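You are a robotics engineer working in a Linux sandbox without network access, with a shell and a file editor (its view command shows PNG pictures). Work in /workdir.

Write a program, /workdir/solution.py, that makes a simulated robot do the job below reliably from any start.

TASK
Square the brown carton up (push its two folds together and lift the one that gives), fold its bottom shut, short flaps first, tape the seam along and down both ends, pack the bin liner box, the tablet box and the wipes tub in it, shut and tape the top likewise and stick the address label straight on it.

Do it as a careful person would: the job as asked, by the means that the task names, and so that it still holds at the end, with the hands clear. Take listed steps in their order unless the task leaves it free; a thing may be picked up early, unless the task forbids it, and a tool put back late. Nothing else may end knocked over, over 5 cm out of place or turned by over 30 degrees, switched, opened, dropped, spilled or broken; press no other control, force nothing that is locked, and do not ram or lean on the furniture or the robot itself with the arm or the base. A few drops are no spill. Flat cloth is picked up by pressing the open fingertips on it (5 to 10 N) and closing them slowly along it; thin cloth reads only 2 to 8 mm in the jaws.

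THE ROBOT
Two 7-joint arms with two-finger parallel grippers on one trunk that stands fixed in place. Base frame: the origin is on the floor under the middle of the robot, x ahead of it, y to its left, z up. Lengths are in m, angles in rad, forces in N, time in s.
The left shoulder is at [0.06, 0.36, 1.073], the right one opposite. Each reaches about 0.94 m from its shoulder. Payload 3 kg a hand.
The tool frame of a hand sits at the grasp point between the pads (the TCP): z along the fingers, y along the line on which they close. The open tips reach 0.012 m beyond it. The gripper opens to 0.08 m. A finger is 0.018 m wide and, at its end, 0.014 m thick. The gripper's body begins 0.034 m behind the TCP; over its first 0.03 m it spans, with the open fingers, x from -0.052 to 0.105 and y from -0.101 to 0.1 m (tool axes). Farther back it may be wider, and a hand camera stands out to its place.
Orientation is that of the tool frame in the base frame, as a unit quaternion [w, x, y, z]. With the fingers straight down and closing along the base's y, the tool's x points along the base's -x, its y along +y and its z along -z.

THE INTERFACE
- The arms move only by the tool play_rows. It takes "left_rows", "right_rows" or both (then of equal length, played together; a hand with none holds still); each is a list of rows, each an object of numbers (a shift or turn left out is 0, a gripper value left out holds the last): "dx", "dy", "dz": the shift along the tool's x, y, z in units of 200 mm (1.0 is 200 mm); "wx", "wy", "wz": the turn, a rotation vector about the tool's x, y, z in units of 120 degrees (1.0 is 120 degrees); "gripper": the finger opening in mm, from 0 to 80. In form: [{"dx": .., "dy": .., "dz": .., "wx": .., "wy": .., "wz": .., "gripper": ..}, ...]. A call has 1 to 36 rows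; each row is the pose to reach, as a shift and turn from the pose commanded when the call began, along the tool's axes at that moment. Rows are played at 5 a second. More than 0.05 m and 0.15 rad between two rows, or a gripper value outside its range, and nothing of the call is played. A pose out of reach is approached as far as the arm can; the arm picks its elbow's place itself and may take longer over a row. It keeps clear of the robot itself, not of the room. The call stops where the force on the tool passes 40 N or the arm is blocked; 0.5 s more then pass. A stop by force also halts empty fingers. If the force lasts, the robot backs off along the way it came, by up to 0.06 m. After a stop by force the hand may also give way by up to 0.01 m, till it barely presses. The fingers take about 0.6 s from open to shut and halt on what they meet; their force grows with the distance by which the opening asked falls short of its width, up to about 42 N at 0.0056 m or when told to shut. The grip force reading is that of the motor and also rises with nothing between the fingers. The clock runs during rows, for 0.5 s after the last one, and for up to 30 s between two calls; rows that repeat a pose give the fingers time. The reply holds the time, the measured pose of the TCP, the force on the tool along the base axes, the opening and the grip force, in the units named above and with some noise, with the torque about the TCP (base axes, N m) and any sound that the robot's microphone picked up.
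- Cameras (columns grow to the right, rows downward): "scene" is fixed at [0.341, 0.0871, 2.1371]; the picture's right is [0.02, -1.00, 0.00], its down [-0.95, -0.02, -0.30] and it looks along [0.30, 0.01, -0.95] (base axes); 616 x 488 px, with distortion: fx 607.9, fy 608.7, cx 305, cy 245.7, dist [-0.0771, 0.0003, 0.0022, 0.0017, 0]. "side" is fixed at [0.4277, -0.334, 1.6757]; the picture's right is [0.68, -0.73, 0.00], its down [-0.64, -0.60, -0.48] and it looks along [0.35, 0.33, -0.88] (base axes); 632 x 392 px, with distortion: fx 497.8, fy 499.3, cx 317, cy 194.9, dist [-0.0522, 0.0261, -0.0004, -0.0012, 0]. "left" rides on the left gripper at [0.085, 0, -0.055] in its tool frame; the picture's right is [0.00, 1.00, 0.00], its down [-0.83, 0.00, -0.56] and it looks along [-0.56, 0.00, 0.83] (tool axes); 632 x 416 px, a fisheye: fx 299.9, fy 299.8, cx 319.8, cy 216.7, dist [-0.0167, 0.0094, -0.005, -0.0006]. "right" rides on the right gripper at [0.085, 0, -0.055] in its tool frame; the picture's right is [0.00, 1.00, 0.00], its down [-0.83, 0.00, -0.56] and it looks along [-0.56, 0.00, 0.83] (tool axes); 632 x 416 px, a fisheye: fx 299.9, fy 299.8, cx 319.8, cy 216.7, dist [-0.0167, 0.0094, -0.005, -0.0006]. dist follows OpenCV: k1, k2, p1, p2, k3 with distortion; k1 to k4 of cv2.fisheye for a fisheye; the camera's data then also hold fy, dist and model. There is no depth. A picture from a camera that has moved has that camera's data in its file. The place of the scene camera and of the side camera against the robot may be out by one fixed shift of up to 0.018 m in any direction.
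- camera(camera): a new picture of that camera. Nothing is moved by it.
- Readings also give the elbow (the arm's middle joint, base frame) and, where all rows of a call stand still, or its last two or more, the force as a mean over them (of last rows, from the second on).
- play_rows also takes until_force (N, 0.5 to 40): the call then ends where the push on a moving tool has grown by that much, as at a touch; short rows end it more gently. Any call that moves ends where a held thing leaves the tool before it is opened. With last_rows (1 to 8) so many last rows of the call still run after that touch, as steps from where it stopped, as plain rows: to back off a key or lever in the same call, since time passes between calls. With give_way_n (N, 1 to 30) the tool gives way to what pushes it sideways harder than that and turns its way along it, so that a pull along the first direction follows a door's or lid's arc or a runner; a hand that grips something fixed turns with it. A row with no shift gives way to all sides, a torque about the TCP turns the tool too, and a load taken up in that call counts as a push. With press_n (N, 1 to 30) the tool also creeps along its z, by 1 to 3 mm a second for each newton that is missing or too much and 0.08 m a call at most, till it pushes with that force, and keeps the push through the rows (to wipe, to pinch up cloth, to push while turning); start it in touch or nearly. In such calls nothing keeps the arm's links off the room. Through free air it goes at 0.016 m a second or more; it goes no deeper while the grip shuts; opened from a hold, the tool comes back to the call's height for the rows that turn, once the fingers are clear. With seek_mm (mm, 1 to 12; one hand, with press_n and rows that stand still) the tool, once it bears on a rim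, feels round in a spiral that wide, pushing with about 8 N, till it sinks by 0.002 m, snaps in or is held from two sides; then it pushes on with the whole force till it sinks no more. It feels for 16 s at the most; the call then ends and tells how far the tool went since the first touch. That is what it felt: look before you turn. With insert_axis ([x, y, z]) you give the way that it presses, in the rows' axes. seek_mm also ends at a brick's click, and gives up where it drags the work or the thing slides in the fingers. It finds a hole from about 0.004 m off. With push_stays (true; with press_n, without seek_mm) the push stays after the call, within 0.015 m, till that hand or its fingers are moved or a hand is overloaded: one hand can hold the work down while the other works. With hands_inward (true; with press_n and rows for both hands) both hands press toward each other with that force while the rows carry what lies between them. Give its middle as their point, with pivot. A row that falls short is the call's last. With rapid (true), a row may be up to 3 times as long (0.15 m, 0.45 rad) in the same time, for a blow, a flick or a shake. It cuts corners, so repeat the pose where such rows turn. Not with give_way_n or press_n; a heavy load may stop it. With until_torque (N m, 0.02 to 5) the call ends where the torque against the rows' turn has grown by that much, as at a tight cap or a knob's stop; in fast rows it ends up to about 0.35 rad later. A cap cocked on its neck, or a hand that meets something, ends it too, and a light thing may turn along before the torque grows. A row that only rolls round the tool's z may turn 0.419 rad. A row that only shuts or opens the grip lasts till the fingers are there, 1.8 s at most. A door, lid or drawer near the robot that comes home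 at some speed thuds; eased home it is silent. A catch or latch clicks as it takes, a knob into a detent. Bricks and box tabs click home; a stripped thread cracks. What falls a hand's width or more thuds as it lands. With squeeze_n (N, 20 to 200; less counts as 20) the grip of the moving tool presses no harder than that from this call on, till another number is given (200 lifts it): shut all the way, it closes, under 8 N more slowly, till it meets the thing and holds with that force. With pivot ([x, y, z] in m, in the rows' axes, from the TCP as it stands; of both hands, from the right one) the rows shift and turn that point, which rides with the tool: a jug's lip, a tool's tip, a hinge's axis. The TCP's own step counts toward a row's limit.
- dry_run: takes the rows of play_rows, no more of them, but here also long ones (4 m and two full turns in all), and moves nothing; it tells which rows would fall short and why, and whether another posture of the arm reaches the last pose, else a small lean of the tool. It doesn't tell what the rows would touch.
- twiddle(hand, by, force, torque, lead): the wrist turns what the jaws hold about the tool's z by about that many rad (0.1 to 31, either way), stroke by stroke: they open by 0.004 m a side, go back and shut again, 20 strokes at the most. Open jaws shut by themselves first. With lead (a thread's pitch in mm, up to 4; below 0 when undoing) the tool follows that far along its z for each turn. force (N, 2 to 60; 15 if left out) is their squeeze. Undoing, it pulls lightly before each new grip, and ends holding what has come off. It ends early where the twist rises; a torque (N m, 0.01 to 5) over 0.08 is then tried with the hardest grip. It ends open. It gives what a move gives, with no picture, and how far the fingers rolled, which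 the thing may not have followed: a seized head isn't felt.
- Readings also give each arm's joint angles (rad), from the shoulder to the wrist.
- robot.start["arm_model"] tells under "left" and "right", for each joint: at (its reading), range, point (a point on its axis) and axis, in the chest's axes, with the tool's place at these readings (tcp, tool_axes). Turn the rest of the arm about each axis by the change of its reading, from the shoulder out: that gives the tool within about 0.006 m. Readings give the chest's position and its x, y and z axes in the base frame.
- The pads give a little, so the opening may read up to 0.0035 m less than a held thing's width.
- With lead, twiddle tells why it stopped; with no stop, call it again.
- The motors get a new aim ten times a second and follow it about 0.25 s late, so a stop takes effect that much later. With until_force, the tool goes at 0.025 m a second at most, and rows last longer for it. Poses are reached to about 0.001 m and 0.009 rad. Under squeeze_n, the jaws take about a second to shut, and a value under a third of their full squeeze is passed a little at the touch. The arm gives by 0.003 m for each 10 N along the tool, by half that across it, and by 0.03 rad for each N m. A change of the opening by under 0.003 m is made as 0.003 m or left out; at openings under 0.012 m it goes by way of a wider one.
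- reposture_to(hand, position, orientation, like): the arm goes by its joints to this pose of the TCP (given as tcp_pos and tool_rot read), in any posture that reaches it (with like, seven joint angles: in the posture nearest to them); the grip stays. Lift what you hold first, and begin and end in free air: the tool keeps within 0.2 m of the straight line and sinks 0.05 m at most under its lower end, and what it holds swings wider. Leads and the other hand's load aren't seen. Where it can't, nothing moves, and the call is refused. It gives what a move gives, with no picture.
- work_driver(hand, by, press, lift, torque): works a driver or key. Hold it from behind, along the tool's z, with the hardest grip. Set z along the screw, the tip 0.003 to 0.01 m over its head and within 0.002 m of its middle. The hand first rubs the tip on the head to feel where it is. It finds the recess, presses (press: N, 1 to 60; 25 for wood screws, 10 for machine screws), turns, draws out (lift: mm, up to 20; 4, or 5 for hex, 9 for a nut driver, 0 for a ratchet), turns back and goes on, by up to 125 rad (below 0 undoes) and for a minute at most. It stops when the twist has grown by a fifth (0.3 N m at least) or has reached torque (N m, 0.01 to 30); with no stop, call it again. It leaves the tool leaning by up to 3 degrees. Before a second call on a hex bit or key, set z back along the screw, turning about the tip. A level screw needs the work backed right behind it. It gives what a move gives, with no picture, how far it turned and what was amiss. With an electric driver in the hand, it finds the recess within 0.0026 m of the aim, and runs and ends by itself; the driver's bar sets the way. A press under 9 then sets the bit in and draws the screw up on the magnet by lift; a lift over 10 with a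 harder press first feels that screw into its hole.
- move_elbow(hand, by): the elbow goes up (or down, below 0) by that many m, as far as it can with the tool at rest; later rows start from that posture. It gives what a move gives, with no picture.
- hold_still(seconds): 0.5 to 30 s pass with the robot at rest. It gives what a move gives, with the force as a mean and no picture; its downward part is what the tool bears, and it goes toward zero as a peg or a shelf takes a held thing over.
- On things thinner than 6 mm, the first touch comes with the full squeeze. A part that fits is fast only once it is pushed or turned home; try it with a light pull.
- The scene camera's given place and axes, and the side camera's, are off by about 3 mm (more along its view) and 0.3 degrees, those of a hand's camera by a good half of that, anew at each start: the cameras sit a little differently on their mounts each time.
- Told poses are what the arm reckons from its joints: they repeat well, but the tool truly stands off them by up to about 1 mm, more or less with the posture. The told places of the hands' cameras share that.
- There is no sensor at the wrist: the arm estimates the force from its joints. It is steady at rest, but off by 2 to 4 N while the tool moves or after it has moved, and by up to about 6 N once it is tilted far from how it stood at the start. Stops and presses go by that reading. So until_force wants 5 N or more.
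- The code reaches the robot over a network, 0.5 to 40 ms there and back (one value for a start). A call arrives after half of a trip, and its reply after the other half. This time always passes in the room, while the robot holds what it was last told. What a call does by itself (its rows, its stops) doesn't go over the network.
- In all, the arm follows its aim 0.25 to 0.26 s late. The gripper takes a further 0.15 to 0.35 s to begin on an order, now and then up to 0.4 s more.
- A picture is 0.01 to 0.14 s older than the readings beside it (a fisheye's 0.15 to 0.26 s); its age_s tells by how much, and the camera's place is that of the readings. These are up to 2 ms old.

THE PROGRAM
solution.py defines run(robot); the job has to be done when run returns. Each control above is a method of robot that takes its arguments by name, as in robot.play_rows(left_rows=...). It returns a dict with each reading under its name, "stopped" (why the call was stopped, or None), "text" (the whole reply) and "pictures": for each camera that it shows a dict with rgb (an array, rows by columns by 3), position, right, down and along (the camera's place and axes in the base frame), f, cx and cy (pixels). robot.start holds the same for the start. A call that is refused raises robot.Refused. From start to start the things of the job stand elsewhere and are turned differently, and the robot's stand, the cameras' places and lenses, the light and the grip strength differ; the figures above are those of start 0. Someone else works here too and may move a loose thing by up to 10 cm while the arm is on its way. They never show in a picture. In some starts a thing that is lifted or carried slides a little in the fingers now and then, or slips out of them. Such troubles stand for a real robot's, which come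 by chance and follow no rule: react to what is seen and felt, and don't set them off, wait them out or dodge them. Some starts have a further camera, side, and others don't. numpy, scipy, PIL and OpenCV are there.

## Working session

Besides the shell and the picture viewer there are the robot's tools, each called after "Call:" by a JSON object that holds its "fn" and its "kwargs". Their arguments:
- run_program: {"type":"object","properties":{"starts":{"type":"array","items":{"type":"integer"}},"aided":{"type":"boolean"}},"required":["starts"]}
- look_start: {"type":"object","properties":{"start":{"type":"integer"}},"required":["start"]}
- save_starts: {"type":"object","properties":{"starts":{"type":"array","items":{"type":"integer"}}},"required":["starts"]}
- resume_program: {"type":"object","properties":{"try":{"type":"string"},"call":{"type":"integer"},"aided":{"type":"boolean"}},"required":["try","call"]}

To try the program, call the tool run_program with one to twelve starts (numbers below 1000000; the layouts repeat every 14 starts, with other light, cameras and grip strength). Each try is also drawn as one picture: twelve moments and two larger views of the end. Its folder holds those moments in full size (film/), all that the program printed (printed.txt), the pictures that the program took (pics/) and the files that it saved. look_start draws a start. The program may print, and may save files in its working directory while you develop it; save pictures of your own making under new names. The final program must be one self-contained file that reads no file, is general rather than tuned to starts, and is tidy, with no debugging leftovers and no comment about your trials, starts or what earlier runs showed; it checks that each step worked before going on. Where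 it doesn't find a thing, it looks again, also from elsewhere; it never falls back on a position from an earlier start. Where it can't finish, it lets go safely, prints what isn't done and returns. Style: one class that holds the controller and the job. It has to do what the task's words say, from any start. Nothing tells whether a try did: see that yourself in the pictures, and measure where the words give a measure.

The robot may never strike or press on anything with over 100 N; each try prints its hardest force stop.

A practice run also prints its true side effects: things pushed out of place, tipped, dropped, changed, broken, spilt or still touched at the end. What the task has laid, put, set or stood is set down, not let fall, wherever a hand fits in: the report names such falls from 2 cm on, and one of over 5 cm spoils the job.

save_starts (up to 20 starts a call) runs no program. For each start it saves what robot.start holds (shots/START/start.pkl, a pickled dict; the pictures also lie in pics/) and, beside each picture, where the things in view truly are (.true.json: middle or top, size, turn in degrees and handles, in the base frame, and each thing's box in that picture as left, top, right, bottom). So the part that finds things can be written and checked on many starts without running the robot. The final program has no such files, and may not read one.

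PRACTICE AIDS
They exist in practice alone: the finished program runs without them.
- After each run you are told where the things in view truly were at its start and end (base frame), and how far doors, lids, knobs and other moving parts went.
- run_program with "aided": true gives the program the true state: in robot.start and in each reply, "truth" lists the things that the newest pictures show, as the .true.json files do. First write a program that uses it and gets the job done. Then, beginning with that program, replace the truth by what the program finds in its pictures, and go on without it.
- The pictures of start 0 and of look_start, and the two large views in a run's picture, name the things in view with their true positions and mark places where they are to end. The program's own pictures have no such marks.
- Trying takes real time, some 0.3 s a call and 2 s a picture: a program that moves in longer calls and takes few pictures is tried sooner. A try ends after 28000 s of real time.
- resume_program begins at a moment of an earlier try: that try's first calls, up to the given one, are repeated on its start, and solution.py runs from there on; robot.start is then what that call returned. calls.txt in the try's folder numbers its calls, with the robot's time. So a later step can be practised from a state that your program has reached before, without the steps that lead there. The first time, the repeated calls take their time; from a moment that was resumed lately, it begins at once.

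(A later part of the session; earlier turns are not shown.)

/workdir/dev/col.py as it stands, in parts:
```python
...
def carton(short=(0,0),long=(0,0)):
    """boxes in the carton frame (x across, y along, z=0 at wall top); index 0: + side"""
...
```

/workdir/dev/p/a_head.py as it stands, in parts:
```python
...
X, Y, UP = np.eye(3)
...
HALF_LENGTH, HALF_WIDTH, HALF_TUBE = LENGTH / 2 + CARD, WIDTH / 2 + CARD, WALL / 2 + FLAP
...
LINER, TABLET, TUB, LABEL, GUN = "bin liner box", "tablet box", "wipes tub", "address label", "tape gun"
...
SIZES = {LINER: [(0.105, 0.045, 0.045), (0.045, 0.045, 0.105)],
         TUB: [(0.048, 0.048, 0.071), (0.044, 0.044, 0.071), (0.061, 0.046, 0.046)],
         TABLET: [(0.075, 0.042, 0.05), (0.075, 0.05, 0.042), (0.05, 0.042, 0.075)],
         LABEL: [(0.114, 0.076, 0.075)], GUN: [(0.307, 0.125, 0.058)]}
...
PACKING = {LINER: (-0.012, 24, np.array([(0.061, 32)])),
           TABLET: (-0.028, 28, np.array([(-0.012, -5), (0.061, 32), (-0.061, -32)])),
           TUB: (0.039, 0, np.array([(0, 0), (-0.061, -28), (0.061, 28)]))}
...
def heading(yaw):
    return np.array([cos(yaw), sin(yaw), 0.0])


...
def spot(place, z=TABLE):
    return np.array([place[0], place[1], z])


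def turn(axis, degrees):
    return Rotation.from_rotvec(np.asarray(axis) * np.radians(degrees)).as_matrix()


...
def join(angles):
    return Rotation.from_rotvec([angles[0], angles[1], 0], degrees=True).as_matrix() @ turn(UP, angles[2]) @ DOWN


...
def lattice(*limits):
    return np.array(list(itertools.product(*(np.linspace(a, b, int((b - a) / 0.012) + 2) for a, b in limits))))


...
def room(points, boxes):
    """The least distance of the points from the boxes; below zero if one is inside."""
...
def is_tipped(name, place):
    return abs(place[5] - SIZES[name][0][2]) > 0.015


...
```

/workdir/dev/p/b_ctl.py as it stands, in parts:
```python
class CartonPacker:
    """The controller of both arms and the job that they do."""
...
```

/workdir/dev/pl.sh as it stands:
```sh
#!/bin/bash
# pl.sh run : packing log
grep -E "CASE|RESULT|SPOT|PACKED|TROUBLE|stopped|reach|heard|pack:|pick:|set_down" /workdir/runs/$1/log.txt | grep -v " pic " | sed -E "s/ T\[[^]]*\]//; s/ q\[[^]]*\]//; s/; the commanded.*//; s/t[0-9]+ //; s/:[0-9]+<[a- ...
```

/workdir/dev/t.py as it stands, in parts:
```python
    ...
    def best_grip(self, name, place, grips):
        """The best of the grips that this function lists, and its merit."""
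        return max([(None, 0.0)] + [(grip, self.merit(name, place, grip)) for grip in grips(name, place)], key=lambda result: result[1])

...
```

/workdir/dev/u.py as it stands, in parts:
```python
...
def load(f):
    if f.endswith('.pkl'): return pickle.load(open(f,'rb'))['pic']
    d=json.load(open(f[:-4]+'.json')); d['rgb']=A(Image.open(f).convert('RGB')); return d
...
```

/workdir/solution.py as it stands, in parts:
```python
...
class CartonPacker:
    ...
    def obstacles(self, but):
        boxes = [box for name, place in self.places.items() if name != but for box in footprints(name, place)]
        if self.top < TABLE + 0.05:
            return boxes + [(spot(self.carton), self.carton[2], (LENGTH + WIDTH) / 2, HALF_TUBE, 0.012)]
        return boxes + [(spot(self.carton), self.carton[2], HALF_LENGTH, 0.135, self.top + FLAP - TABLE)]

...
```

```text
truly, at the end (base frame, m): brown carton middle [0.662, -0.17, 0.802], turned -179.0 degrees; bin liner box middle [0.597, -0.109, 0.78], turned 92.0 degrees; brown carton inside top [0.66, -0.094, 0.758], turned -179.0 degrees; tablet box middle [0.67, -0.123, 0.778], turned -89.0 degrees; wipes tub middle [0.657, -0.052, 0.789], turned -142.0 degrees; address label middle [0.652, -0.056, 0.855], turned -88.0 degrees; brown carton back top flap middle [0.658, -0.055, 0.853], turned to 90.2 degrees (shut 90.0, open 0.0); brown carton front top flap middle [0.661, -0.132, 0.853], turned to 90.2 degrees (shut 90.0, open 0.0); brown carton back wall middle [0.657, -0.017, 0.802], turned to 90.6 degrees (shut 90.0, open 0.0); brown carton left top flap middle [0.733, -0.092, 0.849], turned to 89.9 degrees (shut 90.0, open 0.0); brown carton right top flap middle [0.586, -0.095, 0.849], turned to 89.9 degrees (shut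 90.0, open 0.0); red tape gun middle [0.752, -0.382, 0.779], turned 10.0 degrees; brown carton right wall middle [0.548, -0.096, 0.802], turned to 89.4 degrees (shut 90.0, open 0.0); brown carton left wall middle [0.771, -0.091, 0.802], turned to 89.4 degrees (shut 90.0, open 0.0); brown carton back bottom flap middle [0.658, -0.055, 0.752], turned to 90.0 degrees (shut 90.0, open 0.0); brown carton front bottom flap middle [0.661, -0.132, 0.752], turned to 90.0 degrees (shut 90.0, open 0.0)
truly, parts that move: brown carton back bottom flap turns from 90 (shut) to 0 (open) degrees: 0 at the start, -73.9 to 90.3 on the way, 90 at the end; brown carton right bottom flap turns from 90 (shut) to 0 (open) degrees: -0 at the start, -0 to 107.8 on the way, 89.7 at the end; brown carton back wall turns from 90 (shut) to 0 (open) degrees: 178 at the start, 45.1 to 178 on the way, 90.6 at the end; brown carton right wall turns from 90 (shut) to 0 (open) degrees: 2 at the start, 2 to 134.9 on the way, 89.4 at the end; brown carton front bottom flap turns from 90 (shut) to 0 (open) degrees: 0 at the start, -74.6 to 90.3 on the way, 90 at the end; brown carton left bottom flap turns from 90 (shut) to 0 (open) degrees: 0 at the start, -0.9 to 108 on the way, 89.7 at the end; brown carton back top flap turns from 90 (shut) to 0 (open) degrees: 0 at the start, -73.3 to 90.3 on the way, 90.2 at the end; brown carton right top flap turns from 90 (shut) to 0 (open) degrees: -0 at the start, -0 to 108.4 on the way, 89.9 at the end
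The carton is packed, taped and labelled.

start 110: the program ran to its end; ended at 908 s after 377 calls; force stops 0; side effects: none; picture: runs/086_start110/film.png
truly, at the start (base frame, m): brown carton middle [0.688, 0.049, 0.752], turned -94.0 degrees; bin liner box middle [0.84, 0.412, 0.772], turned -102.0 degrees; brown carton inside top [0.643, 0.052, 0.828], turned -94.0 degrees; tablet box middle [0.767, 0.232, 0.775], turned -97.0 degrees; wipes tub middle [0.628, 0.227, 0.785], turned -112.0 degrees; address label middle [0.917, 0.241, 0.825], turned -97.0 degrees; brown carton back bottom flap middle [0.589, -0.094, 0.761], turned to 0.0 degrees (shut 90.0, open 0.0); brown carton right bottom flap middle [0.59, -0.13, 0.754], turned to -0.0 degrees (shut 90.0, open 0.0); brown carton front bottom flap middle [0.599, 0.055, 0.752], turned to 0.0 degrees (shut 90.0, open 0.0); brown carton back wall middle [0.677, -0.1, 0.761], turned to 178.0 degrees (shut 90.0, open 0.0); brown carton left bottom flap middle [0.605, 0.09, 0.758], turned to 0.0 degrees (shut 90.0, open 0.0); brown carton right wall middle [0.675, -0.136, 0.754], turned to 2.0 degrees (shut 90.0, open 0.0); brown carton left wall middle [0.69, 0.084, 0.758], turned to 2.0 degrees (shut 90.0, open 0.0); brown carton back top flap middle [0.766, -0.106, 0.761], turned to 0.0 degrees (shut 90.0, open 0.0); brown carton right top flap middle [0.76, -0.141, 0.754], turned to -0.0 degrees (shut 90.0, open 0.0); brown carton front top flap middle [0.776, 0.043, 0.752], turned to 0.0 degrees (shut 90.0, open 0.0)
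truly, at the end (base frame, m): brown carton middle [0.668, -0.119, 0.802], turned -179.0 degrees; bin liner box middle [0.602, -0.056, 0.78], turned 91.0 degrees; brown carton inside top [0.666, -0.042, 0.758], turned -179.0 degrees; tablet box middle [0.676, -0.071, 0.778], turned -89.0 degrees; wipes tub middle [0.665, 0.0, 0.789], turned -21.0 degrees; address label middle [0.657, -0.007, 0.855], turned -88.0 degrees; brown carton back top flap middle [0.66, -0.004, 0.853], turned to 90.2 degrees (shut 90.0, open 0.0); brown carton front top flap middle [0.667, -0.081, 0.853], turned to 90.2 degrees (shut 90.0, open 0.0); brown carton back wall middle [0.66, 0.034, 0.802], turned to 91.9 degrees (shut 90.0, open 0.0); brown carton right top flap middle [0.59, -0.043, 0.849], turned to 89.9 degrees (shut 90.0, open 0.0); brown carton left top flap middle [0.737, -0.042, 0.849], turned to 89.9 degrees (shut 90.0, open 0.0); brown carton right wall middle [0.552, -0.045, 0.802], turned to 88.1 degrees (shut 90.0, open 0.0); brown carton left wall middle [0.775, -0.04, 0.802], turned to 88.1 degrees (shut 90.0, open 0.0); brown carton back bottom flap middle [0.66, -0.004, 0.752], turned to 90.0 degrees (shut 90.0, open 0.0); brown carton front bottom flap middle [0.667, -0.081, 0.752], turned to 90.0 degrees (shut 90.0, open 0.0); brown carton right bottom flap middle [0.59, -0.043, 0.755], turned to 89.7 degrees (shut 90.0, open 0.0)
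truly, parts that move: brown carton back bottom flap turns from 90 (shut) to 0 (open) degrees: 0 at the start, -74.3 to 90.3 on the way, 90 at the end; brown carton right bottom flap turns from 90 (shut) to 0 (open) degrees: -0 at the start, -0 to 107.6 on the way, 89.7 at the end; brown carton front bottom flap turns from 90 (shut) to 0 (open) degrees: 0 at the start, -74.4 to 90.3 on the way, 90 at the end; brown carton back wall turns from 90 (shut) to 0 (open) degrees: 178 at the start, 45.4 to 178 on the way, 91.9 at the end; brown carton left bottom flap turns from 90 (shut) to 0 (open) degrees: 0 at the start, 0 to 107 on the way, 89.7 at the end; brown carton right wall turns from 90 (shut) to 0 (open) degrees: 2 at the start, 2 to 134.6 on the way, 88.1 at the end; brown carton left wall turns from 90 (shut) to 0 (open) degrees: 2 at the start, 2 to 134.6 on the way, 88.1 at the end; brown carton back top flap turns from 90 (shut) to 0 (open) degrees: 0 at the start, -74.6 to 90.3 on the way, 90.2 at the end
The carton is packed, taped and labelled.

start 111: the program ran to its end; ended at 909 s after 375 calls; force stops 0; side effects: none; picture: runs/086_start111/film.png
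truly, at the start (base frame, m): brown carton middle [0.711, -0.105, 0.752], turned -83.0 degrees; bin liner box middle [0.743, 0.15, 0.772], turned 139.0 degrees; brown carton inside top [0.667, -0.11, 0.828], turned -83.0 degrees; tablet box middle [0.583, 0.156, 0.775], turned 70.0 degrees; wipes tub middle [0.654, 0.302, 0.785], turned -14.0 degrees; address label middle [0.953, 0.193, 0.825], turned -68.0 degrees; brown carton front bottom flap middle [0.623, -0.115, 0.752], turned to 0.0 degrees (shut 90.0, open 0.0); brown carton left bottom flap middle [0.623, -0.079, 0.758], turned to 0.0 degrees (shut 90.0, open 0.0); brown carton back bottom flap middle [0.64, -0.264, 0.761], turned to 0.0 degrees (shut 90.0, open 0.0); brown carton left wall middle [0.707, -0.07, 0.758], turned to 2.0 degrees (shut 90.0, open 0.0); brown carton back wall middle [0.728, -0.254, 0.761], turned to 178.0 degrees (shut 90.0, open 0.0); brown carton front top flap middle [0.8, -0.095, 0.752], turned to 0.0 degrees (shut 90.0, open 0.0); brown carton left top flap middle [0.792, -0.06, 0.758], turned to 0.0 degrees (shut 90.0, open 0.0); brown carton back top flap middle [0.817, -0.243, 0.761], turned to 0.0 degrees (shut 90.0, open 0.0); red tape gun middle [0.811, -0.42, 0.779], turned 3.0 degrees
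truly, at the end (base frame, m): brown carton middle [0.664, -0.128, 0.802], turned -179.0 degrees; bin liner box middle [0.599, -0.065, 0.78], turned -89.0 degrees; brown carton inside top [0.662, -0.051, 0.758], turned -179.0 degrees; tablet box middle [0.672, -0.08, 0.778], turned 91.0 degrees; wipes tub middle [0.66, -0.009, 0.789], turned 78.0 degrees; address label middle [0.652, -0.017, 0.855], turned -88.0 degrees; brown carton back top flap middle [0.66, -0.013, 0.853], turned to 90.2 degrees (shut 90.0, open 0.0); brown carton front top flap middle [0.663, -0.09, 0.853], turned to 90.2 degrees (shut 90.0, open 0.0); brown carton back wall middle [0.659, 0.026, 0.802], turned to 90.8 degrees (shut 90.0, open 0.0); brown carton right top flap middle [0.588, -0.052, 0.849], turned to 89.9 degrees (shut 90.0, open 0.0); brown carton left top flap middle [0.735, -0.05, 0.849], turned to 89.9 degrees (shut 90.0, open 0.0); brown carton back bottom flap middle [0.66, -0.013, 0.752], turned to 90.0 degrees (shut 90.0, open 0.0); brown carton left wall middle [0.773, -0.049, 0.802], turned to 89.2 degrees (shut 90.0, open 0.0); brown carton right wall middle [0.55, -0.053, 0.802], turned to 89.2 degrees (shut 90.0, open 0.0); brown carton front bottom flap middle [0.663, -0.09, 0.752], turned to 90.0 degrees (shut 90.0, open 0.0); brown carton left bottom flap middle [0.735, -0.05, 0.755], turned to 89.7 degrees (shut 90.0, open 0.0)
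truly, parts that move: brown carton front bottom flap turns from 90 (shut) to 0 (open) degrees: 0 at the start, -74.2 to 90.3 on the way, 90 at the end; brown carton left bottom flap turns from 90 (shut) to 0 (open) degrees: 0 at the start, 0 to 106.6 on the way, 89.7 at the end; brown carton back bottom flap turns from 90 (shut) to 0 (open) degrees: 0 at the start, -74.7 to 90.3 on the way, 90 at the end; brown carton left wall turns from 90 (shut) to 0 (open) degrees: 2 at the start, 2 to 134.3 on the way, 89.2 at the end; brown carton back wall turns from 90 (shut) to 0 (open) degrees: 178 at the start, 45.7 to 178 on the way, 90.8 at the end; brown carton front top flap turns from 90 (shut) to 0 (open) degrees: 0 at the start, -72.3 to 90.3 on the way, 90.2 at the end; brown carton left top flap turns from 90 (shut) to 0 (open) degrees: 0 at the start, 0 to 106.7 on the way, 89.9 at the end; brown carton back top flap turns from 90 (shut) to 0 (open) degrees: 0 at the start, -75.2 to 90.3 on the way, 90.2 at the end
The carton is packed, taped and labelled.

start 112: the program ran to its end; ended at 919 s after 381 calls; force stops 0; side effects: none; picture: runs/086_start112/film.png
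truly, at the start (base frame, m): brown carton middle [0.74, 0.025, 0.752], turned -90.0 degrees; bin liner box middle [0.708, 0.396, 0.772], turned 97.0 degrees; brown carton inside top [0.695, 0.025, 0.828], turned -90.0 degrees; tablet box middle [0.768, 0.261, 0.775], turned -127.0 degrees; wipes tub middle [0.607, 0.333, 0.785], turned 42.0 degrees; address label middle [0.875, 0.31, 0.825], turned -90.0 degrees; brown carton back bottom flap middle [0.651, -0.125, 0.761], turned to 0.0 degrees (shut 90.0, open 0.0); brown carton front bottom flap middle [0.651, 0.025, 0.752], turned to 0.0 degrees (shut 90.0, open 0.0); brown carton left bottom flap middle [0.655, 0.06, 0.758], turned to 0.0 degrees (shut 90.0, open 0.0); brown carton back wall middle [0.74, -0.125, 0.761], turned to 178.0 degrees (shut 90.0, open 0.0); brown carton left wall middle [0.74, 0.06, 0.758], turned to 2.0 degrees (shut 90.0, open 0.0)
truly, at the end (base frame, m): brown carton middle [0.669, -0.134, 0.802], turned -178.0 degrees; bin liner box middle [0.602, -0.072, 0.78], turned -87.0 degrees; brown carton inside top [0.666, -0.058, 0.758], turned -178.0 degrees; tablet box middle [0.678, -0.086, 0.778], turned 93.0 degrees; wipes tub middle [0.66, -0.016, 0.789], turned 135.0 degrees; address label middle [0.655, -0.022, 0.856], turned -87.0 degrees; brown carton front top flap middle [0.667, -0.096, 0.854], turned to 89.1 degrees (shut 90.0, open 0.0); brown carton back top flap middle [0.663, -0.019, 0.854], turned to 89.2 degrees (shut 90.0, open 0.0); brown carton back wall middle [0.661, 0.019, 0.802], turned to 90.5 degrees (shut 90.0, open 0.0); brown carton right top flap middle [0.592, -0.06, 0.849], turned to 89.6 degrees (shut 90.0, open 0.0); brown carton left top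 flap middle [0.739, -0.055, 0.849], turned to 89.6 degrees (shut 90.0, open 0.0); brown carton right wall middle [0.553, -0.062, 0.802], turned to 89.5 degrees (shut 90.0, open 0.0); brown carton left wall middle [0.777, -0.053, 0.802], turned to 89.5 degrees (shut 90.0, open 0.0); brown carton front bottom flap middle [0.667, -0.096, 0.752], turned to 90.0 degrees (shut 90.0, open 0.0); brown carton back bottom flap middle [0.663, -0.019, 0.752], turned to 90.0 degrees (shut 90.0, open 0.0); red tape gun middle [0.75, -0.381, 0.779], turned 11.0 degrees
truly, parts that move: brown carton back bottom flap turns from 90 (shut) to 0 (open) degrees: 0 at the start, -74.4 to 90.3 on the way, 90 at the end; brown carton front bottom flap turns from 90 (shut) to 0 (open) degrees: 0 at the start, -74.6 to 90.3 on the way, 90 at the end; brown carton left bottom flap turns from 90 (shut) to 0 (open) degrees: 0 at the start, 0 to 107.1 on the way, 89.7 at the end; brown carton back wall turns from 90 (shut) to 0 (open) degrees: 178 at the start, 46.4 to 178 on the way, 90.5 at the end; brown carton left wall turns from 90 (shut) to 0 (open) degrees: 2 at the start, 2 to 133.6 on the way, 89.5 at the end; brown carton left top flap turns from 90 (shut) to 0 (open) degrees: 0 at the start, 0 to 107.4 on the way, 89.6 at the end; brown carton back top flap turns from 90 (shut) to 0 (open) degrees: 0 at the start, -74 to 90.3 on the way, 89.2 at the end; brown carton front top flap turns from 90 (shut) to 0 (open) degrees: 0 at the start, -74.6 to 89.8 on the way, 89.1 at the end
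The carton is packed, taped and labelled.

start 113: the program ran to its end; ended at 915 s after 398 calls; force stops 0; side effects: none; picture: runs/086_start113/film.png
truly, at the start (base frame, m): brown carton middle [0.74, 0.025, 0.752], turned -90.0 degrees; bin liner box middle [0.655, 0.329, 0.772], turned 119.0 degrees; brown carton inside top [0.695, 0.025, 0.828], turned -90.0 degrees; tablet box middle [0.798, 0.194, 0.775], turned -126.0 degrees; wipes tub middle [0.719, 0.227, 0.785], turned 177.0 degrees; address label middle [0.875, 0.31, 0.825], turned -90.0 degrees; brown carton back bottom flap middle [0.651, -0.125, 0.761], turned to 0.0 degrees (shut 90.0, open 0.0); brown carton back wall middle [0.74, -0.125, 0.761], turned to 178.0 degrees (shut 90.0, open 0.0); red tape gun middle [0.749, -0.386, 0.779], turned 10.0 degrees; brown carton back top flap middle [0.829, -0.125, 0.761], turned to 0.0 degrees (shut 90.0, open 0.0); brown carton front bottom flap middle [0.651, 0.025, 0.752], turned to 0.0 degrees (shut 90.0, open 0.0); brown carton left bottom flap middle [0.655, 0.06, 0.758], turned to 0.0 degrees (shut 90.0, open 0.0); brown carton left wall middle [0.74, 0.06, 0.758], turned to 2.0 degrees (shut 90.0, open 0.0); brown carton front top flap middle [0.829, 0.025, 0.752], turned to 0.0 degrees (shut 90.0, open 0.0); brown carton left top flap middle [0.825, 0.06, 0.758], turned to 0.0 degrees (shut 90.0, open 0.0)
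truly, at the end (base frame, m): brown carton middle [0.661, -0.183, 0.802], turned 180.0 degrees; bin liner box middle [0.598, -0.117, 0.78], turned -90.0 degrees; brown carton inside top [0.662, -0.106, 0.758], turned 180.0 degrees; tablet box middle [0.782, 0.204, 0.775], turned -129.0 degrees; wipes tub middle [0.719, 0.227, 0.785], turned 177.0 degrees; address label middle [0.875, 0.31, 0.825], turned -90.0 degrees; brown carton front top flap middle [0.661, -0.208, 0.881], turned to -42.7 degrees (shut 90.0, open 0.0); brown carton right top flap middle [0.55, -0.105, 0.887], turned to 0.9 degrees (shut 90.0, open 0.0); brown carton left top flap middle [0.773, -0.106, 0.887], turned to 0.4 degrees (shut 90.0, open 0.0); brown carton right wall middle [0.549, -0.105, 0.802], turned to 89.3 degrees (shut 90.0, open 0.0); red tape gun middle [0.753, -0.382, 0.779], turned 12.0 degrees; brown carton back top flap middle [0.661, -0.003, 0.881], turned to -42.6 degrees (shut 90.0, open 0.0); brown carton front bottom flap middle [0.661, -0.144, 0.752], turned to 90.1 degrees (shut 90.0, open 0.0); brown carton right bottom flap middle [0.587, -0.105, 0.755], turned to 89.7 degrees (shut 90.0, open 0.0); brown carton left wall middle [0.773, -0.106, 0.802], turned to 89.3 degrees (shut 90.0, open 0.0); brown carton back wall middle [0.661, -0.029, 0.802], turned to 90.7 degrees (shut 90.0, open 0.0)
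truly, parts that move: brown carton back bottom flap turns from 90 (shut) to 0 (open) degrees: 0 at the start, -73.6 to 90.3 on the way, 90 at the end; brown carton back wall turns from 90 (shut) to 0 (open) degrees: 178 at the start, 46.3 to 178 on the way, 90.7 at the end; brown carton back top flap turns from 90 (shut) to 0 (open) degrees: 0 at the start, -74.3 to 9.2 on the way, -42.6 at the end; brown carton front bottom flap turns from 90 (shut) to 0 (open) degrees: 0 at the start, -74 to 90.3 on the way, 90.1 at the end; brown carton left bottom flap turns from 90 (shut) to 0 (open) degrees: 0 at the start, -0.9 to 106.7 on the way, 89.8 at the end; brown carton left wall turns from 90 (shut) to 0 (open) degrees: 2 at the start, 2 to 133.7 on the way, 89.3 at the end; brown carton front top flap turns from 90 (shut) to 0 (open) degrees: 0 at the start, -74.5 to 2.5 on the way, -42.7 at the end; brown carton left top flap turns from 90 (shut) to 0 (open) degrees: 0 at the start, 0 to 0.4 on the way, 0.4 at the end
trouble in taping the bottom : the arm was stopped: stopped in row 20 (right hand): the held thing left the tool; the commanded pose is now t
trouble in packing the goods : the arm was stopped: stopped in row 5 (left hand): the held thing left the tool; the commanded pose is now the
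trouble in packing the goods : there is no room to take the tablet box
trouble in packing the goods : there is no room to take the tablet box
trouble in packing the goods : there is no room to take the tablet box
trouble in packing the goods : there is no room to take the tablet box
trouble in packing the goods : there is no room to take the tablet box
trouble in packing the goods : there is no room to take the tablet box
trouble in packing the goods : there is no room to take the tablet box
trouble in packing the goods : there is no room to take the tablet box
trouble in packing the goods : there is no room to take the tablet box
Given up because there is no room to take the tablet box. Not done: packing the goods; folding the short top flaps; folding the long top flaps; taping the top; sticking the label on; pressing the label down straight; putting the tape gun back

start 114: the program ran to its end; ended at 1024 s after 423 calls; force stops 0; side effects: none; picture: runs/086_start114/film.png
truly, at the start (base frame, m): brown carton middle [0.668, -0.035, 0.752], turned -60.0 degrees; bin liner box middle [0.729, 0.339, 0.772], turned 157.0 degrees; brown carton inside top [0.629, -0.057, 0.828], turned -60.0 degrees; tablet box middle [0.764, 0.22, 0.775], turned -75.0 degrees; wipes tub middle [0.843, 0.211, 0.785], turned 99.0 degrees; address label middle [0.853, 0.32, 0.825], turned -87.0 degrees; brown carton back bottom flap middle [0.665, -0.209, 0.761], turned to 0.0 degrees (shut 90.0, open 0.0); brown carton right bottom flap middle [0.686, -0.238, 0.754], turned to -0.0 degrees (shut 90.0, open 0.0); label feeder middle [0.879, 0.321, 0.787], turned -87.0 degrees; brown carton front bottom flap middle [0.591, -0.079, 0.752], turned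 to 0.0 degrees (shut 90.0, open 0.0); brown carton back wall middle [0.742, -0.165, 0.761], turned to 178.0 degrees (shut 90.0, open 0.0); brown carton left bottom flap middle [0.577, -0.047, 0.758], turned to 0.0 degrees (shut 90.0, open 0.0); brown carton right wall middle [0.76, -0.195, 0.754], turned to 2.0 degrees (shut 90.0, open 0.0); brown carton left top flap middle [0.724, 0.038, 0.758], turned to 0.0 degrees (shut 90.0, open 0.0); brown carton left wall middle [0.65, -0.004, 0.758], turned to 2.0 degrees (shut 90.0, open 0.0); brown carton back top flap middle [0.82, -0.121, 0.761], turned to 0.0 degrees (shut 90.0, open 0.0)
truly, at the end (base frame, m): brown carton middle [0.66, -0.149, 0.802], turned -179.0 degrees; bin liner box middle [0.595, -0.085, 0.78], turned 91.0 degrees; brown carton inside top [0.66, -0.073, 0.758], turned -179.0 degrees; tablet box middle [0.669, -0.1, 0.778], turned 91.0 degrees; wipes tub middle [0.657, -0.03, 0.789], turned -170.0 degrees; address label middle [0.652, -0.038, 0.855], turned -89.0 degrees; brown carton front top flap middle [0.66, -0.111, 0.853], turned to 90.2 degrees (shut 90.0, open 0.0); brown carton back top flap middle [0.657, -0.034, 0.853], turned to 90.2 degrees (shut 90.0, open 0.0); brown carton back wall middle [0.656, 0.004, 0.802], turned to 91.1 degrees (shut 90.0, open 0.0); brown carton right top flap middle [0.585, -0.073, 0.849], turned to 89.9 degrees (shut 90.0, open 0.0); brown carton left top flap middle [0.732, -0.072, 0.849], turned to 89.9 degrees (shut 90.0, open 0.0); brown carton right wall middle [0.546, -0.073, 0.802], turned to 88.9 degrees (shut 90.0, open 0.0); brown carton front bottom flap middle [0.66, -0.111, 0.752], turned to 90.0 degrees (shut 90.0, open 0.0); brown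 carton back bottom flap middle [0.657, -0.034, 0.752], turned to 90.0 degrees (shut 90.0, open 0.0); brown carton left wall middle [0.77, -0.071, 0.802], turned to 88.9 degrees (shut 90.0, open 0.0); brown carton right bottom flap middle [0.585, -0.073, 0.755], turned to 89.7 degrees (shut 90.0, open 0.0)
truly, parts that move: brown carton back bottom flap turns from 90 (shut) to 0 (open) degrees: 0 at the start, -74.1 to 90.3 on the way, 90 at the end; brown carton right bottom flap turns from 90 (shut) to 0 (open) degrees: -0 at the start, -0 to 107.6 on the way, 89.7 at the end; brown carton front bottom flap turns from 90 (shut) to 0 (open) degrees: 0 at the start, -74.3 to 90.3 on the way, 90 at the end; brown carton back wall turns from 90 (shut) to 0 (open) degrees: 178 at the start, 45.7 to 178 on the way, 91.1 at the end; brown carton left bottom flap turns from 90 (shut) to 0 (open) degrees: 0 at the start, 0 to 107.6 on the way, 89.7 at the end; brown carton right wall turns from 90 (shut) to 0 (open) degrees: 2 at the start, 2 to 134.3 on the way, 88.9 at the end; brown carton left top flap turns from 90 (shut) to 0 (open) degrees: 0 at the start, 0 to 107.3 on the way, 89.9 at the end; brown carton left wall turns from 90 (shut) to 0 (open) degrees: 2 at the start, 2 to 134.3 on the way, 88.9 at the end
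trouble in packing the goods : the arm was stopped: stopped in row 11 (left hand): the held thing left the tool; the commanded pose is now th
trouble in packing the goods : the arm was stopped: stopped in row 4 (left hand): the held thing left the tool; the commanded pose is now the
The carton is packed, taped and labelled.

start 115: the program ran to its end; ended at 906 s after 367 calls; force stops 0; side effects: none; picture: runs/086_start115/film.png
truly, at the start (base frame, m): brown carton middle [0.652, -0.002, 0.752], turned 74.0 degrees; bin liner box middle [0.676, 0.429, 0.772], turned -156.0 degrees; brown carton inside top [0.695, -0.014, 0.828], turned 74.0 degrees; tablet box middle [0.818, 0.35, 0.775], turned 46.0 degrees; wipes tub middle [0.628, 0.339, 0.785], turned -97.0 degrees; address label middle [0.928, 0.32, 0.825], turned -101.0 degrees; brown carton back top flap middle [0.608, 0.167, 0.761], turned to 0.0 degrees (shut 90.0, open 0.0); brown carton left top flap middle [0.561, -0.012, 0.758], turned to 0.0 degrees (shut 90.0, open 0.0); brown carton front top flap middle [0.567, 0.023, 0.752], turned to 0.0 degrees (shut 90.0, open 0.0); brown carton back wall middle [0.693, 0.142, 0.761], turned to 178.0 degrees (shut 90.0, open 0.0); brown carton left wall middle [0.642, -0.036, 0.758], turned to 2.0 degrees (shut 90.0, open 0.0)
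truly, at the end (base frame, m): brown carton middle [0.66, 0.022, 0.802], turned 3.0 degrees; bin liner box middle [0.605, -0.072, 0.78], turned -87.0 degrees; brown carton inside top [0.664, -0.055, 0.758], turned 3.0 degrees; tablet box middle [0.678, -0.081, 0.778], turned -86.0 degrees; wipes tub middle [0.664, -0.015, 0.789], turned -4.0 degrees; address label middle [0.656, -0.019, 0.855], turned -87.0 degrees; brown carton back top flap middle [0.669, -0.093, 0.853], turned to 90.1 degrees (shut 90.0, open 0.0); brown carton front top flap middle [0.662, -0.016, 0.853], turned to 90.2 degrees (shut 90.0, open 0.0); brown carton back wall middle [0.671, -0.132, 0.802], turned to 91.5 degrees (shut 90.0, open 0.0); brown carton left top flap middle [0.592, -0.058, 0.849], turned to 89.9 degrees (shut 90.0, open 0.0); brown carton right top flap middle [0.739, -0.052, 0.849], turned to 89.9 degrees (shut 90.0, open 0.0); brown carton left wall middle [0.554, -0.06, 0.802], turned to 88.5 degrees (shut 90.0, open 0.0); brown carton right wall middle [0.777, -0.049, 0.802], turned to 88.5 degrees (shut 90.0, open 0.0); brown carton back bottom flap middle [0.669, -0.093, 0.752], turned to 90.0 degrees (shut 90.0, open 0.0); brown carton front bottom flap middle [0.662, -0.016, 0.752], turned to 90.0 degrees (shut 90.0, open 0.0); brown carton left bottom flap middle [0.592, -0.058, 0.755], turned to 89.7 degrees (shut 90.0, open 0.0)
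truly, parts that move: brown carton back top flap turns from 90 (shut) to 0 (open) degrees: 0 at the start, -75 to 90.3 on the way, 90.1 at the end; brown carton left top flap turns from 90 (shut) to 0 (open) degrees: 0 at the start, 0 to 106.7 on the way, 89.9 at the end; brown carton front top flap turns from 90 (shut) to 0 (open) degrees: 0 at the start, -75 to 90.3 on the way, 90.2 at the end; brown carton back wall turns from 90 (shut) to 0 (open) degrees: 178 at the start, 45.9 to 178 on the way, 91.5 at the end; brown carton left wall turns from 90 (shut) to 0 (open) degrees: 2 at the start, 2 to 134.1 on the way, 88.5 at the end; brown carton back bottom flap turns from 90 (shut) to 0 (open) degrees: 0 at the start, -74.6 to 90.3 on the way, 90 at the end; brown carton left bottom flap turns from 90 (shut) to 0 (open) degrees: 0 at the start, 0 to 106.9 on the way, 89.7 at the end; brown carton front bottom flap turns from 90 (shut) to 0 (open) degrees: 0 at the start, -74.4 to 90.3 on the way, 90 at the end
The carton is packed, taped and labelled.
```

```bash
cd /workdir/dev; ./pl.sh 086_start113 | sed -n 1,200p | grep -n -A22 "PACKED bin liner box True" | head -50; grep -n "stage 12" ../runs/086_start113/log.txt; python3 -c "
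import pickle
c,st=pickle.load(open('/workdir/runs/086_start113/stage12.pkl','rb')); print(c); print({k:v for k,v in st.items() if k in('places','carton','top','bench')})"; sed -n 70,140p hook.py
```

```text
32: PACKED bin liner box True
33- PACKED tablet box False
34-266 travel |l [796 194 948] F[1.7 -0.5 0.4] w79.9 g0
35-267 travel |l [795 194 870] F[1.3 1.1 0.2] w79.9 g0
36- SPOT tablet box True [ 0.7983 0.1935 54.5479 0.075 0.042 0.05 ] err [0.3 -0.5] 0.5 z0.775 tilt 0
37-269 pick |l [798 193 847] F[2.3 0.0 1.2] w66.0 g0
38-270 pick |l [798 193 802] F[2.0 1.2 1.0] w66.0 g0
39-271 jaws |l [798 193 802] F[2.2 0.9 0.6] w43.6 g21
40-272 pick |l [798 193 923] F[1.8 1.1 0.2] w32.7 g1
41- >> stopped in row 5 (left hand): the held thing left the tool
42-!!! TROUBLE the arm was stopped: stopped in row 5 (left hand): the held thing left the tool
43- PACKED tablet box False
44-286 travel |l [799 194 950] F[1.7 1.5 1.0] w79.9 g0
45-287 travel |l [799 194 873] F[2.0 0.3 1.4] w79.9 g0
46- SPOT tablet box True [ 0.7815 0.2043 51.0551 0.075 0.042 0.05 ] err [-0.5 0.3] 0.1 z0.775 tilt 0
47-!!! TROUBLE there is no room to take the tablet box
48- PACKED tablet box False
49-!!! TROUBLE there is no room to take the tablet box
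50- PACKED tablet box False
51-!!! TROUBLE there is no room to take the tablet box
52- PACKED tablet box False
53-!!! TROUBLE there is no room to take the tablet box
54- PACKED tablet box False
335:=== stage 12 packing the goods after call 241
382:=== stage 12 packing the goods after call 278
404:=== stage 12 packing the goods after call 294
422:=== stage 12 packing the goods after call 307
440:=== stage 12 packing the goods after call 320
458:=== stage 12 packing the goods after call 333
476:=== stage 12 packing the goods after call 346
494:=== stage 12 packing the goods after call 359
512:=== stage 12 packing the goods after call 372
530:=== stage 12 packing the goods after call 385
241
{'places': {'bin liner box': array([ 6.53691417e-01,  3.28436861e-01, -6.10154281e+01,  1.05000000e-01,
        4.50000000e-02,  4.50000000e-02]), 'tablet box': array([7.96668794e-01, 1.93605834e-01, 5.42554612e+01, 7.50000000e-02,
       4.20000000e-02, 5.00000000e-02]), 'wipes tub': array([0.71602513, 0.22669432, 0.        , 0.048     , 0.048     ,
       0.071     ]), 'address label': array([0.87343344, 0.30903275, 0.05512581, 0.114     , 0.076     ,
       0.075     ]), 'tape gun': array([ 0.66334222, -0.41696213, 12.36030808,  0.307     ,  0.125     ,
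        0.058     ])}, 'carton': array([ 6.59568019e-01, -1.05104509e-01, -2.68751136e-01,  4.16094498e-01,
       -4.19930500e+01, -4.09712098e+01, -1.27475527e-02,  1.48300886e+00]), 'top': 0.8524999999999999, 'bench': np.float64(-0.105)}
            c = t['handles'][0] if name == GUN else t['centre']; p = s.places[name]
            o += f" err {_f((p[:2] - c[:2]) * 1000, 1)} {wrap(p[2] - t['yaw'] - 90 * (name == LABEL), 180):.1f} z{c[2]} tilt {t['tilt']}"
        L(o); return r
    def find_gun(s):
        try: r = super().find_gun()
        finally: L(f'   GUN sc {LASTSCORE[0]:.2f}', s.robot.T.get('red tape gun'))
        L('   GUN at', _f(r[0] * 1000), 'u', _f(r[1][:, 0], 2), 'v', _f(r[1][:, 1], 2), 'w', _f(r[1][:, 2], 2)); return r
    def steps(s):
        def wrap_step(i, name, fn):
            def go():
                L(f'=== stage {i} {name} after call {s.robot.n}')
                if i not in _saved: _saved.add(i); pickle.dump((s.robot.n, {k: v for k, v in vars(s).items() if k not in ('robot', 'state')}), open(f'stage{i}.pkl', 'wb'))
                try: fn()
                except RuntimeError as e: L('!!! TROUBLE', e); print('trouble in', name, ':', str(e)[:110]); raise
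                except BaseException: L(traceback.format_exc()[-900:]); raise
            return go
        return [(n, wrap_step(i, n, f)) for i, (n, f) in enumerate(super().steps())][FIRST:LAST]
_saved = set(); LASTSCORE = [0]; _match = match
def match(*a, **k):
    r = _match(*a, **k); LASTSCORE[0] = r[1]; return r
def run(robot):
    spy = Spy(robot); job = Dev(spy); spy.job = job
    if STATE: vars(job).update(pickle.loads(base64.b64decode(STATE))); job.aim = {h: job.pose(h) for h in SIDE}
    job.work()
    if 'experiment' in globals(): experiment(job)
    L('END', spy.n, spy.last['time'])
```

View /workdir/runs/086_start113/film.png

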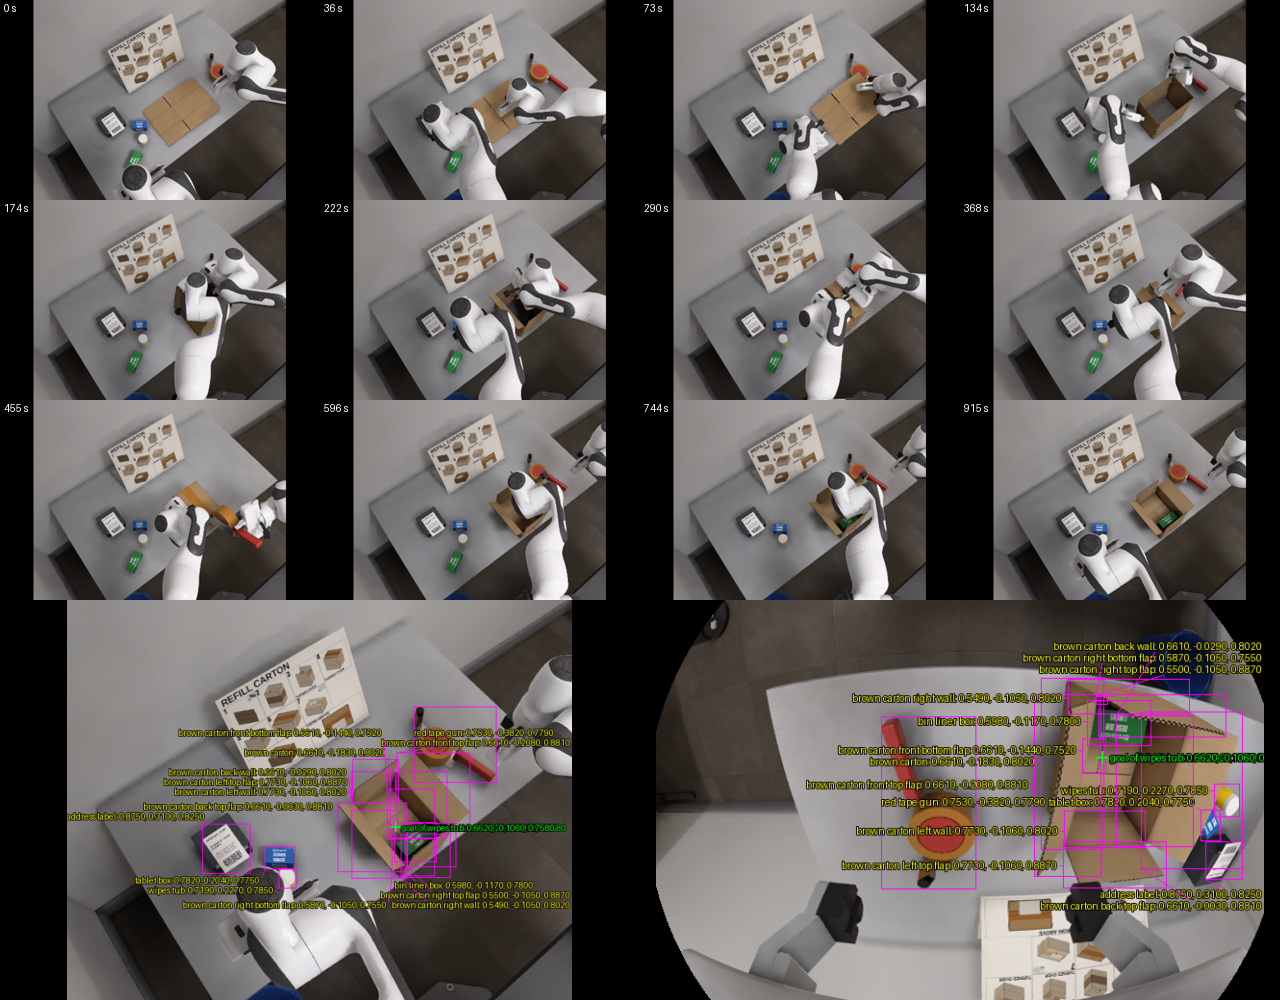

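```bash
cd /workdir/dev; cat t_pk.py | head -30; cat > t_mc.py <<'E'
"""How often has a moved or fallen good no free grip?"""
import sys,glob,pickle,types,collections
import numpy as np
src=''.join(open(f).read() for f in sorted(glob.glob('/workdir/dev/p/*.py')))
exec(src)
def job(st):
    j=CartonPacker.__new__(CartonPacker); vars(j).update(st); j.places={k:v.copy() for k,v in st['places'].items()}; return j
states=[pickle.load(open(f,'rb'))[1] for f in sorted(glob.glob('/workdir/runs/08[46]_start*/stage12.pkl'))][:14]
def cases(n,seed=0):
    rng=np.random.default_rng(seed)
    while n:
        j=job(states[rng.integers(len(states))]); k=rng.integers(3); name=(LINER,TABLET,TUB)[k]
        for o in (LINER,TABLET,TUB)[:k]: del j.places[o]
        p=j.places[name]; mode=rng.choice(['moved','fell','way'])
        r=rng.uniform(0.03,0.1) if mode=='moved' else rng.uniform(0,0.06)
        base=p[:2] if mode!='way' else p[:2]+(np.array([0.66,j.bench+0.1])-p[:2])*rng.uniform()
        size=SIZES[name][0 if mode=='moved' or rng.uniform()<0.6 else rng.integers(len(SIZES[name]))]
        q=np.r_[base+r*heading(rng.uniform(0,360))[:2],rng.uniform(-90,90),size]
        pts=lattice((-q[3]/2,q[3]/2),(-q[4]/2,q[4]/2),(0.01,0.01))@turn(UP,-q[2])+spot(q)
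        boxes=j.obstacles(name)[:-1]+[(spot(j.carton),j.carton[2],HALF_LENGTH,HALF_WIDTH,0.1)]
        if room(pts,boxes)<0.001 or q[0]<0.56 or q[1]>0.53: continue
        j.places[name]=q; n-=1
        yield j,name,mode
def can(j,name):
    p=j.places[name]
    if j.best_grip(name,p,j.packing_grips)[0] is not None: return 'pack'
    return 'move' if j.best_grip(name,p,j.moving_grips)[0] is not None else None
if __name__=='__main__':
    C=collections.Counter()
    for j,name,mode in cases(int(sys.argv[1])):
        c=can(j,name); p=j.places[name]; tip=is_tipped(name,p)
        if not c:
            all_=j.places; j.places={k:v for k,v in all_.items() if k==name or k not in PACKING}
            c='others' if can(j,name) else None
            if not c:
                j.places={name:p}; c='feeder' if can(j,name) else None
            if not c:
                j.carton=j.carton+np.r_[0,-1,np.zeros(len(j.carton)-2)]; c='carton' if can(j,name) else 'reach'
            if c=='reach': print(name,mode,tip,np.round(p,3))
        C[mode,tip,c]+=1
    for k in sorted(C): print(k,C[k])
E
time python3 t_mc.py 400
```

```text
from vt import *
j=CartonPacker.__new__(CartonPacker)
j.carton=np.array([.66,-.06,0,0.]); j.top=.8525
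def rep(name,prm,boxes):
  PACKING[name]=prm; o=[]
  for share in (.25,.5,.7,.85,1):
    rise=0.06-0.052*share if share<1 else 0
    P0=hand_points(j.packing_pose(name,share,rise),SIZES[name][1]+.012*(share==1)); P=P0-j.on(0,0,0)
    e=P[P[:,2]<.072]; w=P[P[:,2]<0.002]
    q=np.c_[np.abs(P[:,1])-.075,P[:,2]]; u=np.array([sin(42),cos(42)]); t=np.clip(q@u,0,.076); dd=np.linalg.norm(q-np.outer(t,u),axis=1).min()
    o.append([.11-e[:,0].max(),.11+e[:,0].min(),.075-np.abs(w[:,1]).max() if len(w) else .1,dd,P0[:,2].min()-.7575,room(P0,boxes)])
  print(name[:6],prm,'ahead,near,walls,flaps,floor,goods',(np.min(o,0)*1000).round(1))
for near,tilt,left in ((.06,31,-.012),(.061,32,-.012),(.062,33,-.012),(.063,33,-.014)):
    rep(LINER,(left,near,24,tilt,.0225,.095),[])
tablet box moved False [ 9.8900e-01  1.5300e-01 -6.7629e+01  7.5000e-02  4.2000e-02  5.0000e-02]
tablet box moved False [ 0.975  0.24  16.177  0.075  0.042  0.05 ]
(np.str_('fell'), np.False_, 'feeder') 2
(np.str_('fell'), np.False_, 'move') 18
(np.str_('fell'), np.False_, 'pack') 93
(np.str_('fell'), np.True_, 'feeder') 1
(np.str_('fell'), np.True_, 'move') 23
(np.str_('moved'), np.False_, 'carton') 1
(np.str_('moved'), np.False_, 'feeder') 3
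(np.str_('moved'), np.False_, 'move') 23
(np.str_('moved'), np.False_, 'pack') 82
(np.str_('moved'), np.False_, 'reach') 2
(np.str_('way'), np.False_, 'carton') 37
(np.str_('way'), np.False_, 'move') 38
(np.str_('way'), np.False_, 'others') 1
(np.str_('way'), np.False_, 'pack') 57
(np.str_('way'), np.True_, 'carton') 5
(np.str_('way'), np.True_, 'move') 12
(np.str_('way'), np.True_, 'others') 2
real	0m27.528s
user	0m27.672s
sys	0m0.032s
```

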